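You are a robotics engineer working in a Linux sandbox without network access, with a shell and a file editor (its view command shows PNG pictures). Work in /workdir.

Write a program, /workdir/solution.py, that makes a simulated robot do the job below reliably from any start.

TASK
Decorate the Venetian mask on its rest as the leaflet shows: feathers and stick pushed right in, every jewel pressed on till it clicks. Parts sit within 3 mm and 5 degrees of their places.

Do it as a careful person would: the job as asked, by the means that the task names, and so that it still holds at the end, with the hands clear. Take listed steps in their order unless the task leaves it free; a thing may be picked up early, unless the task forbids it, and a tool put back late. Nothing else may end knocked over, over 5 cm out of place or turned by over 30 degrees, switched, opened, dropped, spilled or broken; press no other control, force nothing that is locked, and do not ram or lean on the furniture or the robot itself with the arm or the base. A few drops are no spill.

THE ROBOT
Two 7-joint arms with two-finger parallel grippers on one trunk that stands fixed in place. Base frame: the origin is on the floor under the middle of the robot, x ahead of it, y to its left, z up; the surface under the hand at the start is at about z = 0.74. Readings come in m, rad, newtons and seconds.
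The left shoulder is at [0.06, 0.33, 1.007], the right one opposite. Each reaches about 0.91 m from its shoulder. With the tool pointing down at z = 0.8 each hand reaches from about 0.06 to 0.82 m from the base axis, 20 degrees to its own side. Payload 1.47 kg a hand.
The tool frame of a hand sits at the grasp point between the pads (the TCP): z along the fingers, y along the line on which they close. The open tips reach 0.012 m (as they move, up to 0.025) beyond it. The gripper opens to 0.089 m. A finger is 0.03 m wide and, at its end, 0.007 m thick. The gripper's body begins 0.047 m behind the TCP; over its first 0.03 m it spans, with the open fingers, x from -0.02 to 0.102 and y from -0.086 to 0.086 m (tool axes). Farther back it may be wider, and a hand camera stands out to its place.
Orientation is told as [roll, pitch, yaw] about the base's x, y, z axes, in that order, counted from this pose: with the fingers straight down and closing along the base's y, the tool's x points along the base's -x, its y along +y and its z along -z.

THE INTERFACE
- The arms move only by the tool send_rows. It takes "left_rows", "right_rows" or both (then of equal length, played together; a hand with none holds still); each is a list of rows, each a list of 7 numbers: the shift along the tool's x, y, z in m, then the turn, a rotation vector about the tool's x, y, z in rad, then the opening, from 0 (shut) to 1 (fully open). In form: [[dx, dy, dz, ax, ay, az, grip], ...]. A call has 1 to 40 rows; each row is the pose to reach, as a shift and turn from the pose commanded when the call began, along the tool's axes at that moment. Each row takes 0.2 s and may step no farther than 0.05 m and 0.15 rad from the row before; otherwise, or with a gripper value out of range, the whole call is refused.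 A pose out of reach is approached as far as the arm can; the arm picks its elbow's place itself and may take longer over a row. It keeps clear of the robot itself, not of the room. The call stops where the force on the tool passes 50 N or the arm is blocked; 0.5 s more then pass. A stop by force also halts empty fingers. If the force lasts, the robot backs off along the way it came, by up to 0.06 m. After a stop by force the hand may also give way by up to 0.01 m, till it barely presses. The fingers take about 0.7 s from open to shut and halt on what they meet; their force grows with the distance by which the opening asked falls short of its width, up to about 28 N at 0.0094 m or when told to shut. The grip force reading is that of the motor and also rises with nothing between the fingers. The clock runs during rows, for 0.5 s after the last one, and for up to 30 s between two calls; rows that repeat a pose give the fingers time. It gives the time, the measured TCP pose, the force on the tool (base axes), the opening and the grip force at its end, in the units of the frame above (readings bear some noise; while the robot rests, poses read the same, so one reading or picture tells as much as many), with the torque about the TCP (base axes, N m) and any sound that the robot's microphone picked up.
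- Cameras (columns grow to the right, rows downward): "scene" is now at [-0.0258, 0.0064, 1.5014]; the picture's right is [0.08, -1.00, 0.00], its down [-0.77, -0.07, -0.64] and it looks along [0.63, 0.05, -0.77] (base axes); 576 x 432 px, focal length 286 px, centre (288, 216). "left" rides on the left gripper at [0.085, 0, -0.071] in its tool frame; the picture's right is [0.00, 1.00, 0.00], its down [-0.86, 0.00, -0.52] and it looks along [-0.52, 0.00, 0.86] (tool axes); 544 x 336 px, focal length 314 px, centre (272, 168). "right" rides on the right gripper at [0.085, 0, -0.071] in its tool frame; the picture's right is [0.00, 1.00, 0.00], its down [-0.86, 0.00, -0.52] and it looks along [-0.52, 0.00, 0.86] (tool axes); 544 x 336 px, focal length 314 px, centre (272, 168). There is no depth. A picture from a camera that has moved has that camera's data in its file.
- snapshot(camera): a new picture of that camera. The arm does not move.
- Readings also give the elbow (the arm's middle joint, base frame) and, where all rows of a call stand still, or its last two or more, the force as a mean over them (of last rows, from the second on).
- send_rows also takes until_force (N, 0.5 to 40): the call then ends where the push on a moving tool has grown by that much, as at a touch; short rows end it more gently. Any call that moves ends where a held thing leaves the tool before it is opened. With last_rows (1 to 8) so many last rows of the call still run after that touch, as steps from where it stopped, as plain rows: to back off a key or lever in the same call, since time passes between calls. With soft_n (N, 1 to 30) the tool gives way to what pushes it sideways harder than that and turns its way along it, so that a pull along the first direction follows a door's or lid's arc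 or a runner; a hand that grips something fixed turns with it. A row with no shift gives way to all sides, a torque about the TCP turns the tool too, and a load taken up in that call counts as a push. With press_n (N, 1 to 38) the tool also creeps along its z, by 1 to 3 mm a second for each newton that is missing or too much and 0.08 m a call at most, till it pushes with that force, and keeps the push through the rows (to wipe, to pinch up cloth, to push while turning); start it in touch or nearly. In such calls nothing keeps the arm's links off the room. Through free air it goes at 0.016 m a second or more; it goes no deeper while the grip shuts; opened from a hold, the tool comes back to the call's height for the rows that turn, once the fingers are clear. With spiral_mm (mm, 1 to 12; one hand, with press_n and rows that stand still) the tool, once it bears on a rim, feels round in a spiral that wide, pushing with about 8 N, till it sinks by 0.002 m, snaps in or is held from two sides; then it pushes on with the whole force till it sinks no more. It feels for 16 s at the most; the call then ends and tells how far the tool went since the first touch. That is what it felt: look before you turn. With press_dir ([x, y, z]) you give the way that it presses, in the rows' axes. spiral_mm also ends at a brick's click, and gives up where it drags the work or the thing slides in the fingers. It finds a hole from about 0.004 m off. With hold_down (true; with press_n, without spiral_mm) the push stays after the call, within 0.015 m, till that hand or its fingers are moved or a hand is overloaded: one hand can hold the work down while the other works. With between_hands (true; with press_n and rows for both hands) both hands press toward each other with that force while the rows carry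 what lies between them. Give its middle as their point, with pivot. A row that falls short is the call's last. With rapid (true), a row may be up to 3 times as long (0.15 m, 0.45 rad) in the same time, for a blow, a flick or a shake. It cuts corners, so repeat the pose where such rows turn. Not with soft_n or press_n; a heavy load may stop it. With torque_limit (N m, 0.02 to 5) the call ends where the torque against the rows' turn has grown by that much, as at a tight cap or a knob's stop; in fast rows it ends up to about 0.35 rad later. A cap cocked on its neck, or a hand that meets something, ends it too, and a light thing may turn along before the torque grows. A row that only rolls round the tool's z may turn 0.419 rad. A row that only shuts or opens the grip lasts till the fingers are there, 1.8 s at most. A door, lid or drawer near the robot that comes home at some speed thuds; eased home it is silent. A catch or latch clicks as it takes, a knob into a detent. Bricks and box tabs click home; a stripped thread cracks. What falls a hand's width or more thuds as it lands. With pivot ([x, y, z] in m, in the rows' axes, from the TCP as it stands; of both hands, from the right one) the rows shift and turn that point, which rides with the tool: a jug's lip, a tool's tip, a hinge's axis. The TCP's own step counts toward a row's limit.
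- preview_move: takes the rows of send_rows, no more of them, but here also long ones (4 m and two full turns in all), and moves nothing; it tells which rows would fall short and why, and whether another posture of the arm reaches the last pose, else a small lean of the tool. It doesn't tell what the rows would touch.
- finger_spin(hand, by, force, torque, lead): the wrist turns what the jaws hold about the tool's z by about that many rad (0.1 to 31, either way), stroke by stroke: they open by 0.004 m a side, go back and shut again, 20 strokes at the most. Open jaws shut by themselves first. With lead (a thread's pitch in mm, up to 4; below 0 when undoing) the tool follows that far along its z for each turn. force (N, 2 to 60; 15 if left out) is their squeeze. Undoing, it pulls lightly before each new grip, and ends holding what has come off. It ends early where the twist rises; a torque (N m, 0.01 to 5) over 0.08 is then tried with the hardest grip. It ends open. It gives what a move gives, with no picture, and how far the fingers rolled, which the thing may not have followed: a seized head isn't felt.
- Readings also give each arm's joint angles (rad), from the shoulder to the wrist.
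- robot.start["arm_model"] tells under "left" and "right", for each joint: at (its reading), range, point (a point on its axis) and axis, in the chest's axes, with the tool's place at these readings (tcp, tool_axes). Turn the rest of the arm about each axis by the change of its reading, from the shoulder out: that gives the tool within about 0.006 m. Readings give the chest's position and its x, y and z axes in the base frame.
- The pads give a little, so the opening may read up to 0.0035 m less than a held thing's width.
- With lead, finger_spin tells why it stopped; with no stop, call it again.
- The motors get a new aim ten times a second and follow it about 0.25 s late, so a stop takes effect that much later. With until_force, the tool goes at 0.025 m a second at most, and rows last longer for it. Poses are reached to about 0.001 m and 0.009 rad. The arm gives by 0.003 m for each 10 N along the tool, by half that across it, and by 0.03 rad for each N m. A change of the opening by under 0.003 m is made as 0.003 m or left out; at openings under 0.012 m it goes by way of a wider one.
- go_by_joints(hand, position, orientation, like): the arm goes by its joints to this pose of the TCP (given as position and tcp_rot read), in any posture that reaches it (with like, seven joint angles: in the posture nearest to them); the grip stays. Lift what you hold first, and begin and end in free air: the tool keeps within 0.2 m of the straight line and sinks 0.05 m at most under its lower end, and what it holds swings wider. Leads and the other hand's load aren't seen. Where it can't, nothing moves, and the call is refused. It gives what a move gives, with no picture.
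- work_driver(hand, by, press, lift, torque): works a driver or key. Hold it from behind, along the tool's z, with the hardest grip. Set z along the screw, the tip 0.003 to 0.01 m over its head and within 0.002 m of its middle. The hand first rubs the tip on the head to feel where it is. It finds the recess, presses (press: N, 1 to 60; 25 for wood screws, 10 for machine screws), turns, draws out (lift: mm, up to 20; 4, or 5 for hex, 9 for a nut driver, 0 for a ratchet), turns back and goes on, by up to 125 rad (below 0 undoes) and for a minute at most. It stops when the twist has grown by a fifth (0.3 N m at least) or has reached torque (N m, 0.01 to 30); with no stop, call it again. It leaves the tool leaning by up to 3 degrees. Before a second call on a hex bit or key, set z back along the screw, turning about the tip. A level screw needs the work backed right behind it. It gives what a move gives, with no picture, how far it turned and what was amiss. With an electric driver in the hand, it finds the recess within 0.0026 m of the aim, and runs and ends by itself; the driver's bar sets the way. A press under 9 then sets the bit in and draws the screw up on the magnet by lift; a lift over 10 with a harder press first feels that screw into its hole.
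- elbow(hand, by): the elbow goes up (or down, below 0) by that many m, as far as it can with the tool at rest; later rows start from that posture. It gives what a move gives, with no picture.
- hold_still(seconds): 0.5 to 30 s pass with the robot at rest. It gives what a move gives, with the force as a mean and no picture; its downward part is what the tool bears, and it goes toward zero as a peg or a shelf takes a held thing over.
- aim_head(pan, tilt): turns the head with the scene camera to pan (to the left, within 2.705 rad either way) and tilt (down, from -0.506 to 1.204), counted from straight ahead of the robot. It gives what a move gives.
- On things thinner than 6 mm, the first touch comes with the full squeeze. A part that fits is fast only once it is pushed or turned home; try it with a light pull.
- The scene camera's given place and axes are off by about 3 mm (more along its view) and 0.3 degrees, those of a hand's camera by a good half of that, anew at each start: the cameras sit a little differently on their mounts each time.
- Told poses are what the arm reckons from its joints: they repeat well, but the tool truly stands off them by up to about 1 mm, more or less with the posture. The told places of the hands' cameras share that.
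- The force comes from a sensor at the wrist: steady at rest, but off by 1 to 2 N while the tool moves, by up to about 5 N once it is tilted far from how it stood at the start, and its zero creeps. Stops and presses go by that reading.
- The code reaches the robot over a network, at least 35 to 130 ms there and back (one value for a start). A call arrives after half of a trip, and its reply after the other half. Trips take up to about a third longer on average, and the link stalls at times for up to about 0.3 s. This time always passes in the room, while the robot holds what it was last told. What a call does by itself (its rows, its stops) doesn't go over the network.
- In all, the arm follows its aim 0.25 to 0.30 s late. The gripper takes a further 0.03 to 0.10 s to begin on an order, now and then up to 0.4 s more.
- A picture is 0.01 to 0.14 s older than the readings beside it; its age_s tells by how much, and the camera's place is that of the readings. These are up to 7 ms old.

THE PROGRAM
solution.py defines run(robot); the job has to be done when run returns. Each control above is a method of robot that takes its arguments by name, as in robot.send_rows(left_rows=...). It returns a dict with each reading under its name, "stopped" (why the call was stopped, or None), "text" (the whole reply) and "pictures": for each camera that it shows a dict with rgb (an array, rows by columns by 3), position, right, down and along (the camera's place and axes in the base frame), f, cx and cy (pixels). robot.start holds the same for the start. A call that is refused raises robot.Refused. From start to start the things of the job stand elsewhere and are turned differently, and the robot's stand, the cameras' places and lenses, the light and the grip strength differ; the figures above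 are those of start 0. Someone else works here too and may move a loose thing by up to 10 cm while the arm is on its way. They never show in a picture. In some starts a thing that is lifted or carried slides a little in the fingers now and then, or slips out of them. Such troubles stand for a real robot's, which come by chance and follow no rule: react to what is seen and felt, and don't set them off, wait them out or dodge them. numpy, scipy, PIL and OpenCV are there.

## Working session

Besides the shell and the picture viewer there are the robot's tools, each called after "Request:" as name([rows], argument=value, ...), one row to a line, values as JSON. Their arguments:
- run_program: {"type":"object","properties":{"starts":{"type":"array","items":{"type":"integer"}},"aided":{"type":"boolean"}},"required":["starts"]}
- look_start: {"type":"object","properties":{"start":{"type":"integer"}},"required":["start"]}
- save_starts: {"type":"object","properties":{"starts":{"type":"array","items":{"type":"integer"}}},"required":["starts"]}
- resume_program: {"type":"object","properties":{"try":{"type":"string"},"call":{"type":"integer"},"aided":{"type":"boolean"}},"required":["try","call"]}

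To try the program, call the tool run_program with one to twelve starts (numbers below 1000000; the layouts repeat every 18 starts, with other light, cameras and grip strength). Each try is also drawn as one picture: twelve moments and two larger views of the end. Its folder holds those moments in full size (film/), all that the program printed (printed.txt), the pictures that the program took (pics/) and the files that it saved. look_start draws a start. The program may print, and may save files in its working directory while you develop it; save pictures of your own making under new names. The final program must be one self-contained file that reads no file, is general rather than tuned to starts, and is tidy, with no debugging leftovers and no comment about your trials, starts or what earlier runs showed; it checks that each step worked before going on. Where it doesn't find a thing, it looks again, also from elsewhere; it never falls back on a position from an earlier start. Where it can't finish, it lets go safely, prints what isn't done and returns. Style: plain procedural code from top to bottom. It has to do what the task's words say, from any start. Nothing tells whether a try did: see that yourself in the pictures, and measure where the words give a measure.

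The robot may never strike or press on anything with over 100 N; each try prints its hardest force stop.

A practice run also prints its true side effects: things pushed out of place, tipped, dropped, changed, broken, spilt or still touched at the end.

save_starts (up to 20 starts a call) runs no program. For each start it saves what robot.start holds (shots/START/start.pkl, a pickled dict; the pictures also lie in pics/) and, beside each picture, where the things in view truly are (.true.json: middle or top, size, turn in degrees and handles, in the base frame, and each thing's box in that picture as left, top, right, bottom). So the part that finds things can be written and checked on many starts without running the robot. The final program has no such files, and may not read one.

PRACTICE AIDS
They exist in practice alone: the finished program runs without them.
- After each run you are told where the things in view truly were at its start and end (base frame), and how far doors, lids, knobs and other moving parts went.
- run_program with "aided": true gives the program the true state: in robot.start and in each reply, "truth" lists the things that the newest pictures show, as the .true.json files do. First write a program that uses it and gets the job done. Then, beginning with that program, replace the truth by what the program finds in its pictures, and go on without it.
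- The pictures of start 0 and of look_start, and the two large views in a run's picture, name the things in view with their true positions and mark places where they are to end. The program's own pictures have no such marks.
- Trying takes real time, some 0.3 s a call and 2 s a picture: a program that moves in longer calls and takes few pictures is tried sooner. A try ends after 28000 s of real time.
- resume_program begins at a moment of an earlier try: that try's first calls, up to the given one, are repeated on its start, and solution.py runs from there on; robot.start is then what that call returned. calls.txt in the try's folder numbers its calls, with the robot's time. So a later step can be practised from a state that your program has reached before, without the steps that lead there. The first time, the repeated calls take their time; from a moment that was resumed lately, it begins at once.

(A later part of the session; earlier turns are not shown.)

```bash
cd /workdir; ls; ls dev; wc -l dev/p*.py; cmp solution.py dev/final_029.py && echo same
```

```text
dev
pics
runs
shots
solution.py
start0
a1.py
a10.py
a11.py
a12.py
a2.py
a3.py
a4.py
a5.py
a6.py
a7.py
a8.py
a9.py
b1.py
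b2.py
b3.py
b4.py
b5.py
b6.py
b7.py
b8.py
b9.py
bak10
bak5
bak6
bak7
bak8
bak9
c0.py
c1.py
c20.py
c21.py
c22.py
c23.py
c24.py
c25.py
c26.py
c27.py
c28.py
c29.py
c30.py
c31.py
c32.py
c33.py
c34.py
c35.py
c36.py
c37.py
c38.py
c39.py
c40.py
c41.py
c42.py
c43.py
c44.py
c45.py
c46.py
c47.py
c48.py
c49.py
c50.py
c51.py
c52.py
c53.py
c54.py
c55.py
c56.py
c57.py
c58.py
c59.py
cal0.pkl
cal7.pkl
dbg.py
e1.py
e2.py
e3.py
e4.py
e5.py
ed.py
fin.py
final_029.py
g1.py
jd.py
jlist.pkl
lib0.py
lint.py
maskortho.pkl
mk.sh
mont.py
off.py
ov.pkl
p1_kit.py
p2_motion.py
p3_vision.py
p4_jewelvision.py
p5_find.py
p6_parts.py
p7_jewels.py
p8_run.py
pv.sh
rs.py
st.py
sym.pkl
t1.py
t2.py
t3.py
t4.py
t5.py
t6.py
t7.py
t8.py
v0.py
x1.py
x2.py
x3.py
x4.py
x5.py
  181 dev/p1_kit.py
  189 dev/p2_motion.py
  217 dev/p3_vision.py
  268 dev/p4_jewelvision.py
  182 dev/p5_find.py
  304 dev/p6_parts.py
  292 dev/p7_jewels.py
   44 dev/p8_run.py
 1677 total
same
```

```bash
cd /workdir; sed -n 1,520p solution.py
```

```text
"""Decorates the Venetian mask in the leaflet's order: stick and feathers, crown and brows,
frills and petal, then the jewels.

Every part is found by its colour and outline, first in the head camera and then in a hand
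camera. The hand cameras are calibrated on the mask itself. Poses are 4 x 4 matrices in metres.
"""
from contextlib import suppress

import cv2
import numpy as np
from numpy.linalg import inv, norm
from scipy.spatial.transform import Rotation

MM = 0.001
DEG = np.pi / 180
UP = np.array([0.0, 0.0, 1.0])


class Trouble(Exception):
    """A step did not work out."""


class OutOfReach(Trouble):
    """An arm fell short of a pose."""


class NotFound(Trouble):
    """A thing is nowhere in the work area."""


# ---------------------------------------------------------------- geometry

def pose(at=(0, 0, 0), yaw=0.0, pitch=0.0, roll=0.0):
    T = np.eye(4)
    T[:3, :3] = Rotation.from_euler('xyz', [roll, pitch, yaw]).as_matrix()
    T[:3, 3] = at
    return T


def twist(x):
    """The pose for a shift x[:3] and a rotation vector x[3:6]."""
    T = np.eye(4)
    T[:3, :3] = cv2.Rodrigues(np.array(x[3:6], float))[0]
    T[:3, 3] = x[:3]
    return T


def untwist(T):
    return np.r_[T[:3, 3], Rotation.from_matrix(T[:3, :3]).as_rotvec()]


def shifted(T, by):
    T = T.copy()
    T[:3, 3] += by
    return T


def raised(T, by):
    return shifted(T, UP * by)


def apply(T, points):
    return np.asarray(points) @ T[:3, :3].T + T[:3, 3]


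def unit(v):
    return v / (norm(v, axis=-1, keepdims=True) + 1e-12)


def wrap(angle):
    return (angle + np.pi) % (2 * np.pi) - np.pi


def yaw_of(T):
    return np.arctan2(T[1, 0], T[0, 0])


def tilt_of(T):
    return np.arccos(np.clip(T[2, 2], -1, 1))


def ramp(x, zero, one):
    return np.clip((x - zero) / (one - zero), 0, 1)


def outline(text, mirror=False):
    """A polygon from 'x,y' pairs in mm; with mirror, the text gives its left half."""
    points = np.array([pair.split(',') for pair in text.split()], float) * MM
    return np.vstack([points, points[-2:0:-1] * [1, -1]]) if mirror else points


def circle(centre, radius, count=12):
    angle = np.arange(count) * 2 * np.pi / count
    return np.asarray(centre) + radius * np.c_[np.cos(angle), np.sin(angle)]


# ---------------------------------------------------------------- the kit
# The mask's frame lies in the middle of its top face: x toward the feathers, y to the left.

BOARD_Z, TABLE_Z = -26 * MM, -37 * MM
BOARD = outline('-189,-420 151,-420 151,420 -189,420')
CARD = 4 * MM

RIM = """56.6,0 56.6,4 61.6,4 61,14.1 60.3,18.4 57.4,28.2 53.7,36.8 51.7,39.8 46.8,36.5 42.4,43
    47.4,46.4 40.2,54.9 32.4,61.9 30.4,65 29.5,67.3 29.1,71.2 29,86.3 28.1,91.8 25.4,103 22.8,110.4
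    19.3,118.2 12.8,130.1 -3.3,122 -9.6,119.1 -14.7,117.4 -26.6,114 -33.2,111.3 """
FACE = outline(RIM + """-30.7,106.7 -36.2,103.2 -42,98.6 -48,92.4 -51.6,86 -56.8,74.4 -60,63.1
    -60.3,55.8 -57.3,40.4 -56.2,29.7 -56.3,22.2 -57.6,15.6 -59.5,10.7 -62.4,5 -66.2,0""", True)
MASK = outline(RIM + """-45.2,102.8 -53.7,93.5 -61.2,77.4 -65.6,59 -61.4,23.5 -66.3,8.7
    -73.8,0""", True)
EYE = outline("""-14.3,89.6 -12.5,73.4 -12.5,67.1 -14.1,53.8 -15.3,48 -18.6,38 -22.7,30.7 -25.9,26.7
    -30.6,22.4 -39.1,17.4 -42,26.6 -43,31.8 -43.1,41.6 -41.4,52.3 -38.1,61.8 -32.5,71.7 -29.3,76.1
    -24.4,81.6""")
CROWN = outline("""101.7,0 96.4,4.5 88.1,10.7 83.3,13.9 80.3,15.2 77.7,16 69.6,16.4 73.1,20.9
    75.2,24.6 78.7,33.9 68.5,36.1 65.3,36.1 58.9,34.8 62.4,40.5 63.7,44.1 65.6,51.8 58.2,53.2
    55.2,53.3 45.9,51.1 50.2,59.1 53.7,69.8 46.7,69 43,68 34.8,64.6 27.5,50.2 23.4,42.8 17.9,33.6
    13.9,28.2 9.6,23.1 0.6,14.2 -7.3,7.7 -17.3,0""", True)
PETAL = outline("""68.2,0 57,10 49.3,16.3 45.9,18.5 41.6,20.4 35.5,22.2 31,23 25.7,23.1 19.3,21.8
    15.8,20.5 9.5,17.2 -2.1,9.6 -13.4,0""", True)
BROW = outline("""37.7,125.8 35,124.4 31.9,122.1 29.2,119.3 24.9,113.7 21.6,122.5 19.4,126.5
    14,133.6 12.4,123 11.7,115.1 11.5,91.9 10.1,74.9 7.3,59.2 3.4,46.8 -0.5,38.3 -7,28.4 -14.2,20.7
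    -19.2,15.8 -27.5,9.4 -40,1.4 -38,0.9 -18.2,0.9 -0.1,14.9 4.3,19.2 12.5,28.1 18.4,36.3 24.8,47.4
    32,62.1 40.8,77.2 35.6,76.4 31.8,74.4 41.5,92.8 43,97.2 45.8,108.7 39.9,106.6 37.6,105.4
    32.1,101 35.2,108.7 36.4,113.7""")
FRILL = outline("""-16.9,131.2 -24,124.4 -26,121.6 -28.2,115.5 -31.3,120 -36,124.4 -44.2,128.1
    -46.2,118.2 -46.4,113.5 -45.7,107.4 -50.8,109.4 -54.9,110.1 -61,109.6 -65.1,108.6 -62.4,98.6
    -58.5,91.2 -64.1,89.7 -66.4,88.3 -72.1,83 -65,74.6 -61.1,71.9 -53.2,68 -44.7,77.9 -37.5,85.8
    -30,92.7 -24.1,97 -11.2,104 -10.7,112.4 -11.1,118 -12.3,121.8""")

# A feather's or the stick's frame lies in the end that goes in, with x along it.
QUILL = outline('1.2,4 45,4 45,-4 1.2,-4')
VANE = outline("""44,0 44,1.5 50,4.8 56,7.4 64,10 74,12.4 85,13.9 96,14.5 106,14.3 116,13.3 126,11.2
    134,8.6 140,5.8 143.8,2.9 145.2,0""", True)
FERRULE = outline('0.5,4.5 26,4.5 26,-4.5 0.5,-4.5')
SHAFT = outline('26,4.5 135.5,4.5 135.5,-4.5 26,-4.5')
BALL = circle((145 * MM, 0), np.array([10, 7]) * MM)  # As it looks from over the shaft.

# The tops of the pegs.
PEGS = {name: np.array(top) * MM for name, top in {
    'upper middle': (46.8, 0, 14), 'lower middle': (18.8, 0, 14),
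    'left crown': (36.8, 38, 10), 'right crown': (36.8, -38, 10),
    'left inner brow': (10.8, 42, 10), 'right inner brow': (10.8, -42, 10),
    'left outer brow': (22.8, 91, 10), 'right outer brow': (22.8, -91, 10),
    'left cheek': (-38.2, 98, 10), 'right cheek': (-38.2, -98, 10),
    'left short': (-52.2, 82, 6), 'right short': (-52.2, -82, 6)}.items()}

# The middle of each socket's mouth, with x pointing out of it.
SOCKETS = {
    'purple feather': pose(np.array([58.8, 49.25, -11.1]) * MM, 33.75 * DEG),
    'orange feather': pose(np.array([73.8, 0, -11.1]) * MM, 0),
    'teal feather': pose(np.array([58.8, -49.25, -11.1]) * MM, -33.75 * DEG),
    'stick': pose(np.array([-58.0, -104.7, -11.6]) * MM, -147.9 * DEG)}

# Flat parts, drawn where they belong: colour, outline, pegs, layer, and the grip (x, y, heading,
# width). The grips put one pad along an edge and the other on a point opposite its middle.
FLATS = {
    'crown': ('purple', CROWN, ['upper middle', 'lower middle', 'left crown', 'right crown'], 1,
              (57, 49.5, 62, 53.8)),
    'left brow': ('yellow', BROW, ['left inner brow', 'left outer brow'], 1, (28.6, 105, 89.5, 34)),
    'right brow': ('yellow', BROW * [1, -1], ['right inner brow', 'right outer brow'], 1,
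                   (28.6, -105, -89.5, 34)),
    'left frill': ('pink', FRILL, ['left cheek', 'left short'], 1, (-51.9, 96.3, 46.5, 36.3)),
    'right frill': ('pink', FRILL * [1, -1], ['right cheek', 'right short'], 1,
                    (-51.9, -96.3, -46.5, 36.3)),
    'petal': ('pink', PETAL, ['upper middle', 'lower middle'], 2, (28.3, 0, 180, 46.2))}

# What the cameras look for: layers of (colour, height, thickness, outline, holes).
SHAPES = {'mask': [('white', 0, 0, FACE, [EYE, EYE * [1, -1]])],
          'stick': [('purple', 0, 0, SHAFT, []), ('quill', 1.5 * MM, 3 * MM, FERRULE, []),
                    ('quill', 0, 0, BALL, [])]}
SHAPES.update({name: [(colour, 0, CARD, edge, [circle(PEGS[peg][:2], 2.4 * MM) for peg in pegs])]
               for name, (colour, edge, pegs, _, _) in FLATS.items()})
SHAPES.update({colour + ' feather': [(colour, 0, 0, VANE, []), ('quill', 4 * MM, 8 * MM, QUILL, [])]
               for colour in ('purple', 'orange', 'teal')})

# The jewel for each peg, and the heading at which the fingers have room there.
JEWELS = {'upper middle': ('pearl', 180), 'lower middle': ('red', 180),
          'right crown': ('green', -90), 'left crown': ('green', 90),
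          'right outer brow': ('blue', -120), 'right inner brow': ('blue', -135),
          'left inner brow': ('blue', 135), 'left outer brow': ('blue', 120),
          'right cheek': ('teal', -90), 'left cheek': ('teal', 90)}


# ---------------------------------------------------------------- the arms

DOWN = np.diag([-1.0, 1.0, -1.0, 1.0])
SIDE = {'left': 1, 'right': -1}
OTHER = {'left': 'right', 'right': 'left'}
WIDE = 88.8 * MM
MOUNT = pose((0.085, 0, -0.071), 90 * DEG, 0, -0.5434)
EASY_POSTURE = [0.0, 0.3, 0.5, 1.9, -0.2, 1.1, 0.0]

state = {}
arms = {'left': {}, 'right': {}}


def tip_length(opening):
    """How far the fingertips, which swing on links, reach beyond the TCP."""
    return np.sqrt(0.055 ** 2 - (0.0355 - (WIDE - opening) / 2) ** 2) - 0.030


def tool(tips, heading, lean=0.0, opening=0.0):
    """The tool's pose with its fingertips at a point. The camera looks along the heading,
    and a lean over 0 tips the wrist that way."""
    return pose(tips, heading, lean) @ DOWN @ pose((0, 0, -tip_length(opening)))


def angles(T):
    return Rotation.from_matrix((T @ DOWN)[:3, :3]).as_euler('xyz')


def from_shoulder(hand, point):
    """Level distance and bearing of a point from that arm's shoulder."""
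    dx, dy = point[0] - 0.06, point[1] - 0.33 * SIDE[hand]
    return np.hypot(dx, dy), np.arctan2(dy, dx)


def wrist_room(hand, T):
    """How far the wrist stays from the end of its turn at this pose."""
    return abs(wrap(angles(T)[2] - from_shoulder(hand, T[:3, 3])[1]))


def read(reply):
    state['reply'] = reply
    if any(sound in str(reply.get('heard')) for sound in ('snap', 'click')):
        state['clicked'] = True
    for hand, arm in arms.items():
        roll, pitch, yaw = reply[hand + '_tcp_rot']
        arm['at'] = pose(reply[hand + '_position'] + arm['offset'], yaw, pitch, roll) @ DOWN
        arm['force'] = np.array(reply[hand + '_contact_force'])
        arm['opening'] = reply[hand + '_opening']
        arm['joints'] = np.array(reply[hand + '_joint angles'])


def track_aim(hand, asked, stopped):
    """Rows count from the commanded pose, which is not told. It lies close to the measured pose,
    but for the way by which the arm gives under a load."""
    arm = arms[hand]
    load = max(0.0, norm(arm['force']) - 1)
    slack = 0.3 * MM if stopped else 0.6 * MM + 1.2 * MM * load
    gap = np.clip((asked[:3, 3] - arm['at'][:3, 3]) * (1 if load else 0.7), -slack, slack)
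    turn = untwist(inv(arm['at']) @ asked)[3:]
    turn *= min(0.9, (0.005 + 0.002 * load) / (norm(turn) + 1e-9))
    arm['aim'] = shifted(arm['at'] @ twist(np.r_[0, 0, 0, turn]), gap)


def between(hand, A, B, yaw, step):
    """Poses from A to B, turning the way round that the wrist allows; also the yaw reached."""
    a, b = angles(A), angles(B)
    a[2] = yaw
    b[2] = yaw + wrap(b[2] - yaw)
    way = B[:3, 3] - A[:3, 3]
    middle = from_shoulder(hand, B[:3, 3])[1] + SIDE[hand] * np.pi
    if abs(b[2] - middle) > np.pi + (0.6 if abs(b[2] - a[2]) < 0.3 else 0.15):
        b[2] = middle + wrap(b[2] - middle)
    count = int(max(norm(way) / step, norm(b - a) / min(0.13, 12 * step))) + 1
    shares = np.arange(1, count + 1) / count
    return [pose(A[:3, 3] + way * s, *(a + (b - a) * s)[::-1]) @ DOWN for s in shares], b[2]


def move(hand, *targets, opening=None, step=35 * MM, rest=0, **options):
    """Moves through the targets; tells whether a touch ended the move."""
    arm = arms[hand]
    if opening is not None:
        arm['grip'] = float(np.clip(opening / WIDE, 0, 1))
    poses, yaw = [], arm['yaw']
    for A, B in zip((arm['aim'],) + targets, targets or (arm['aim'],)):
        more, yaw = between(hand, A, B, yaw, step)
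        poses += more
    poses += poses[-1:] * rest
    for first in range(0, len(poses), 40):
        part = poses[first:first + 40]
        rows = [untwist(inv(arm['aim']) @ T).tolist() + [arm['grip']] for T in part]
        reply = state['robot'].send_rows(**{hand + '_rows': rows}, **options)
        read(reply)
        track_aim(hand, part[-1], bool(reply['stopped']) or 'press_n' in options)
        note_yaw(hand)
        empty = 'left the tool' in str(reply['stopped']) or not holds(hand)
        if arm['taken'] is not None and empty:
            arm['taken'] = None
            raise Trouble('it slipped out of the fingers')
        if reply['stopped'] and options:
            return True
        if reply['stopped']:
            raise Trouble(reply['stopped'])
        off = untwist(inv(arm['at']) @ part[-1])
        if not options and (norm(off[:3]) > 10 * MM or norm(off[3:]) > 0.06):
            arm['strained'] = True
            raise OutOfReach(f'the {hand} arm fell short')
    return False


def holds(hand):
    return arms[hand]['opening'] > arms[hand]['grip'] * WIDE + 1.5 * MM


def note_yaw(hand):
    """Keeps the tool's yaw unwrapped, going by the last joint."""
    arm = arms[hand]
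    about = from_shoulder(hand, arm['at'][:3, 3])[1] + SIDE[hand] * (np.pi + arm['joints'][6])
    arm['yaw'] = about + wrap(angles(arm['aim'])[2] - about)


def set_grip(hand, opening):
    move(hand, opening=opening, rest=1)


def feel(hand, *targets, force=2.5, step=1.2 * MM):
    """Moves slowly; tells whether something was touched."""
    return move(hand, *targets, step=step, until_force=force)


def approach(hand, T, opening=None):
    """Moves through what should be free air, ready to stop."""
    if move(hand, T, opening=opening, step=5 * MM, rest=1, until_force=5):
        raise Trouble(f'the {hand} hand met something')


def above(T):
    return raised(T, max(0.0, state['safe z'] - T[2, 3]))


def travel(hand, T, opening=None):
    """Goes to a pose at a height that clears the mask, turning well in front of the leaflet."""
    def drawn_back(P):
        beyond = (inv(state['board']) @ P)[0, 3] - 40 * MM
        return shifted(above(P), -state['board'][:3, 0] * max(0.0, beyond))

    park(OTHER[hand])
    state['hand'], now = hand, arms[hand]['aim']
    if now[2, 3] < state['safe z'] - 2 * MM:
        move(hand, above(now), step=12 * MM)
    turns = abs(wrap(angles(T)[2] - angles(now)[2])) > 20 * DEG or wrist_room(hand, T) < 30 * DEG
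    move(hand, *[drawn_back(now), drawn_back(T)] * int(turns), above(T), opening=opening, rest=1)
    if T[2, 3] < state['safe z']:
        approach(hand, T)


def is_wound(hand):
    """Whether an arm's joints have drifted so far that it is inexact or cannot go on."""
    return arms[hand]['strained'] or max(abs(arms[hand]['joints'][[0, 2, 4]])) > 2.1


def park(hand):
    """Takes a hand out of the way, and unwinds its arm there."""
    arm = arms[hand]
    T = tool((0.30, 0.60 * SIDE[hand], 0.98), 110 * DEG * SIDE[hand])
    if norm(arm['at'][:3, 3] - T[:3, 3]) < 0.02:
        return
    with suppress(OutOfReach):
        move(hand, raised(arm['aim'], max(0.0, 0.90 - arm['aim'][2, 3])), T)
    if is_wound(hand):
        read(state['robot'].go_by_joints(hand=hand, position=(T[:3, 3] - arm['offset']).tolist(),
                                         orientation=angles(T).tolist(), like=EASY_POSTURE))
        arm.update(aim=arm['at'], strained=False)
        note_yaw(hand)


def begin(robot):
    state.clear()
    state.update({'robot': robot, 'safe z': 0.86, 'mask': pose((0.5, 0, 0.74 - TABLE_Z)),
                  'mask known': False, 'calibrated': False, 'work': list(SHAPES['mask']),
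                  'done': [], 'homes': {}, 'overviews': {}, 'on peg': None, 'clicked': False,
                  'gains': {camera: np.ones(3) for camera in ('scene', 'left', 'right')}})
    for arm in arms.values():
        arm.update(offset=np.zeros(3), grip=1.0, mount=MOUNT, taken=None, strained=False)
    read(robot.start)
    for hand, arm in arms.items():
        arm['aim'] = arm['at']
        note_yaw(hand)


# ---------------------------------------------------------------- pictures

# Hue and its spread in degrees, and the saturation from which a colour counts.
COLOURS = {'red': (356, 9, 0.5), 'pink': (336, 11, 0.35), 'purple': (272, 22, 0.25),
           'blue': (227, 16, 0.4), 'teal': (183, 17, 0.35), 'green': (135, 22, 0.35),
           'yellow': (48, 9, 0.65), 'orange': (25, 9, 0.68),
           'gold': (41, 12, 0.65), 'quill': (43, 11, 0.62)}


def picture(camera):
    shot = state['robot'].snapshot(camera=camera)['pictures'][camera]
    view = {'camera': camera, 'f': shot['f'], 'middle': np.array([shot['cx'], shot['cy']]) - 0.5,
            'rgb': cv2.GaussianBlur(np.float32(shot['rgb'] * state['gains'][camera]), (0, 0), 0.6),
            'clear': np.ones(shot['rgb'].shape[:2], np.float32)}
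    if camera == 'scene':
        view['at'] = pose(shot['position'])
        view['at'][:3, :3] = np.c_[shot['right'], shot['down'], shot['along']]
        return view
    arm = arms[camera]
    view['tool'] = arm['at']
    view['at'] = arm['at'] @ arm['mount']
    half, tip = arm['opening'] / 2, tip_length(arm['opening'])
    for side in (1, -1):
        for thick, low, high in ((7, 0, 11), (12, 10, 28), (22, 27, 50)):
            cover(view, apply(arm['at'], [(x * MM, side * (half + y * MM), tip - z * MM)
                                          for x in (-16, 16) for y in (0, thick)
                                          for z in (low, high)]))
    return view


def project(view, points):
    seen = apply(inv(view['at']), points)
    return seen[..., :2] / np.maximum(seen[..., 2:], 0.01) * view['f'] + view['middle']


def onto(view, pixels, z):
    """Where the rays through pixels meet a level."""
    flat = (np.asarray(pixels) - view['middle']) / view['f']
    rays = np.insert(flat, 2, 1, axis=-1) @ view['at'][:3, :3].T
    return view['at'][:3, 3] + rays * (z - view['at'][2, 3]) / np.minimum(rays[..., 2:], -0.05)


def sample(image, pixels):
    pixels = np.float32(np.clip(pixels, -9, 999))
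    return cv2.remap(image, pixels[..., 0], pixels[..., 1], cv2.INTER_LINEAR)


def cover(view, points, convex=True):
    """Marks what lies behind these points as hidden."""
    corners = np.int32(np.round(project(view, points)))
    corners = cv2.convexHull(corners) if convex else corners
    cv2.fillPoly(view['clear'], [corners], 0)
    cv2.polylines(view['clear'], [corners], True, 0, 5)


def cover_part(view, shape, T):
    for _, top, thickness, edge, _ in shape:
        for z in (top, top - thickness):
            cover(view, apply(T, np.insert(edge, 2, z, axis=1)), False)


def likeness(view, colour):
    """How well each pixel fits a colour, from 0 to 1."""
    if colour in view:
        return view[colour]
    hue, saturation, value = cv2.split(cv2.cvtColor(view['rgb'], cv2.COLOR_RGB2HSV))
    if colour == 'white':
        bright = np.percentile(value, 80)
        fit = ramp(saturation, 0.28, 0.14) * ramp(value, 0.35 * bright, 0.6 * bright)
    else:
        middle, width, least = COLOURS[colour]
        fit = (ramp(abs((hue - middle + 180) % 360 - 180), 1.4 * width, 0.8 * width)
               * ramp(saturation, least - 0.09, least + 0.09) * ramp(value, 8, 20))
    if colour == 'quill':  # Where it mirrors the lamp, it is pale yellow or white.
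        pale = (ramp(abs(hue - 54), 14, 10) * ramp(saturation, 0.04, 0.1)
                + ramp(view['rgb'].min(2), 220, 235))
        fit = np.maximum(fit, np.minimum(pale, 1) * ramp(value / np.median(value), 1.2, 1.35))
    if colour == 'orange':  # Shadows on the board have the same hue.
        fit *= ramp(value / (cv2.dilate(value * fit, np.ones((25, 25))) + 1), 0.6, 0.75)
    view[colour] = np.float32(fit)
    return view[colour]


def plan_view(view, frame, extent, cell):
    """The pixels at which a level grid round a frame is seen; rows run along y, columns along x."""
    x, y = (np.arange(-int(half / cell), int(half / cell) + 1) * cell for half in extent)
    grid = np.dstack([*np.meshgrid(x, y), np.zeros((len(y), len(x)))])
    return apply(frame, grid), project(view, apply(frame, grid))


# ---------------------------------------------------------------- finding parts by their outlines

def middle_of(shape):
    points = np.vstack([layer[3] for layer in shape])
    middle = (points.min(0) + points.max(0)) / 2
    return np.r_[middle, 0], norm(points - middle, axis=1).max()


def search(view, shape, frame, extent, cell, yaws):
    """Slides and turns a part's outline over a level area; gives the best score and pose."""
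    middle, radius = middle_of(shape)
    half = int(radius / cell) + 5
    grid, pixels = plan_view(view, frame, np.add(extent, half * cell), cell)
    clear = sample(view['clear'], pixels)
    maps = [sample(likeness(view, layer[0]), pixels) * clear + 0.15 * (1 - clear)
            for layer in shape]
    best = -1, frame
    for yaw in yaws:
        place = pose(yaw=yaw) @ pose(-middle)
        stamps = np.zeros((len(maps), 2 * half + 1, 2 * half + 1), np.float32)
        for stamp, (_, _, _, edge, holes) in zip(stamps, shape):
            polygons = [apply(place, np.insert(p, 2, 0, 1))[:, :2] for p in [edge] + holes]
            cv2.fillPoly(stamp, [np.int32(p / cell + half + 0.5) for p in polygons], 1)
        whole = stamps.max(0)
        ring = cv2.dilate(whole, np.ones((9, 9))) - whole
        kernels = [stamp - 0.7 * ring * stamp.sum() / ring.sum() for stamp in stamps]
        scores = sum(cv2.matchTemplate(seen, kernel, cv2.TM_CCORR)
                     for seen, kernel in zip(maps, kernels)) / whole.sum()
        _, score, _, (column, row) = cv2.minMaxLoc(scores)
        if score > best[0]:
            best = score, pose(grid[row + half, column + half], yaw_of(frame)) @ place
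    return best


def edge_points(polygon, is_hole):
    """Points along a polygon, and normals that point away from the material."""
    ends = np.roll(polygon, -1, axis=0)
    lengths = np.r_[0, np.cumsum(norm(ends - polygon, axis=1))]
    steps = np.arange(0.6 * MM, lengths[-1], min(1.5 * MM, lengths[-1] / 24))
    side = np.searchsorted(lengths, steps) - 1
    along = unit(ends - polygon)[side]
    sign = np.sign(cv2.contourArea(np.float32(polygon), True)) * (-1 if is_hole else 1)
    return polygon[side] + along * (steps - lengths[side])[:, None], sign * along[:, ::-1] * [1, -1]


def match_edges(view, shape, T, reach):
    """Looks across a part's outline for its edge. Gives a row for each point in sight: its place
    on the part, the pixel found, the direction across the edge and a weight."""
    rows, sight = [], dict(view, clear=view['clear'].copy())
    across = np.arange(-reach - 2.5, reach + 2.6, 0.5)
    for layer in reversed(shape):
        colour, top, thickness, edge, holes = layer
        for polygon in [edge] + holes:
            points, out = edge_points(polygon, polygon is not edge)
            points, out = np.insert(points, 2, top, axis=1), np.insert(out, 2, 0, axis=1)
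            pixels, beside, foot = (project(view, apply(T, points + step))
                                    for step in (0, np.cross(UP, out) * 1e-4, -UP * thickness))
            normals = unit(beside - pixels)[:, ::-1] * [-1, 1]
```

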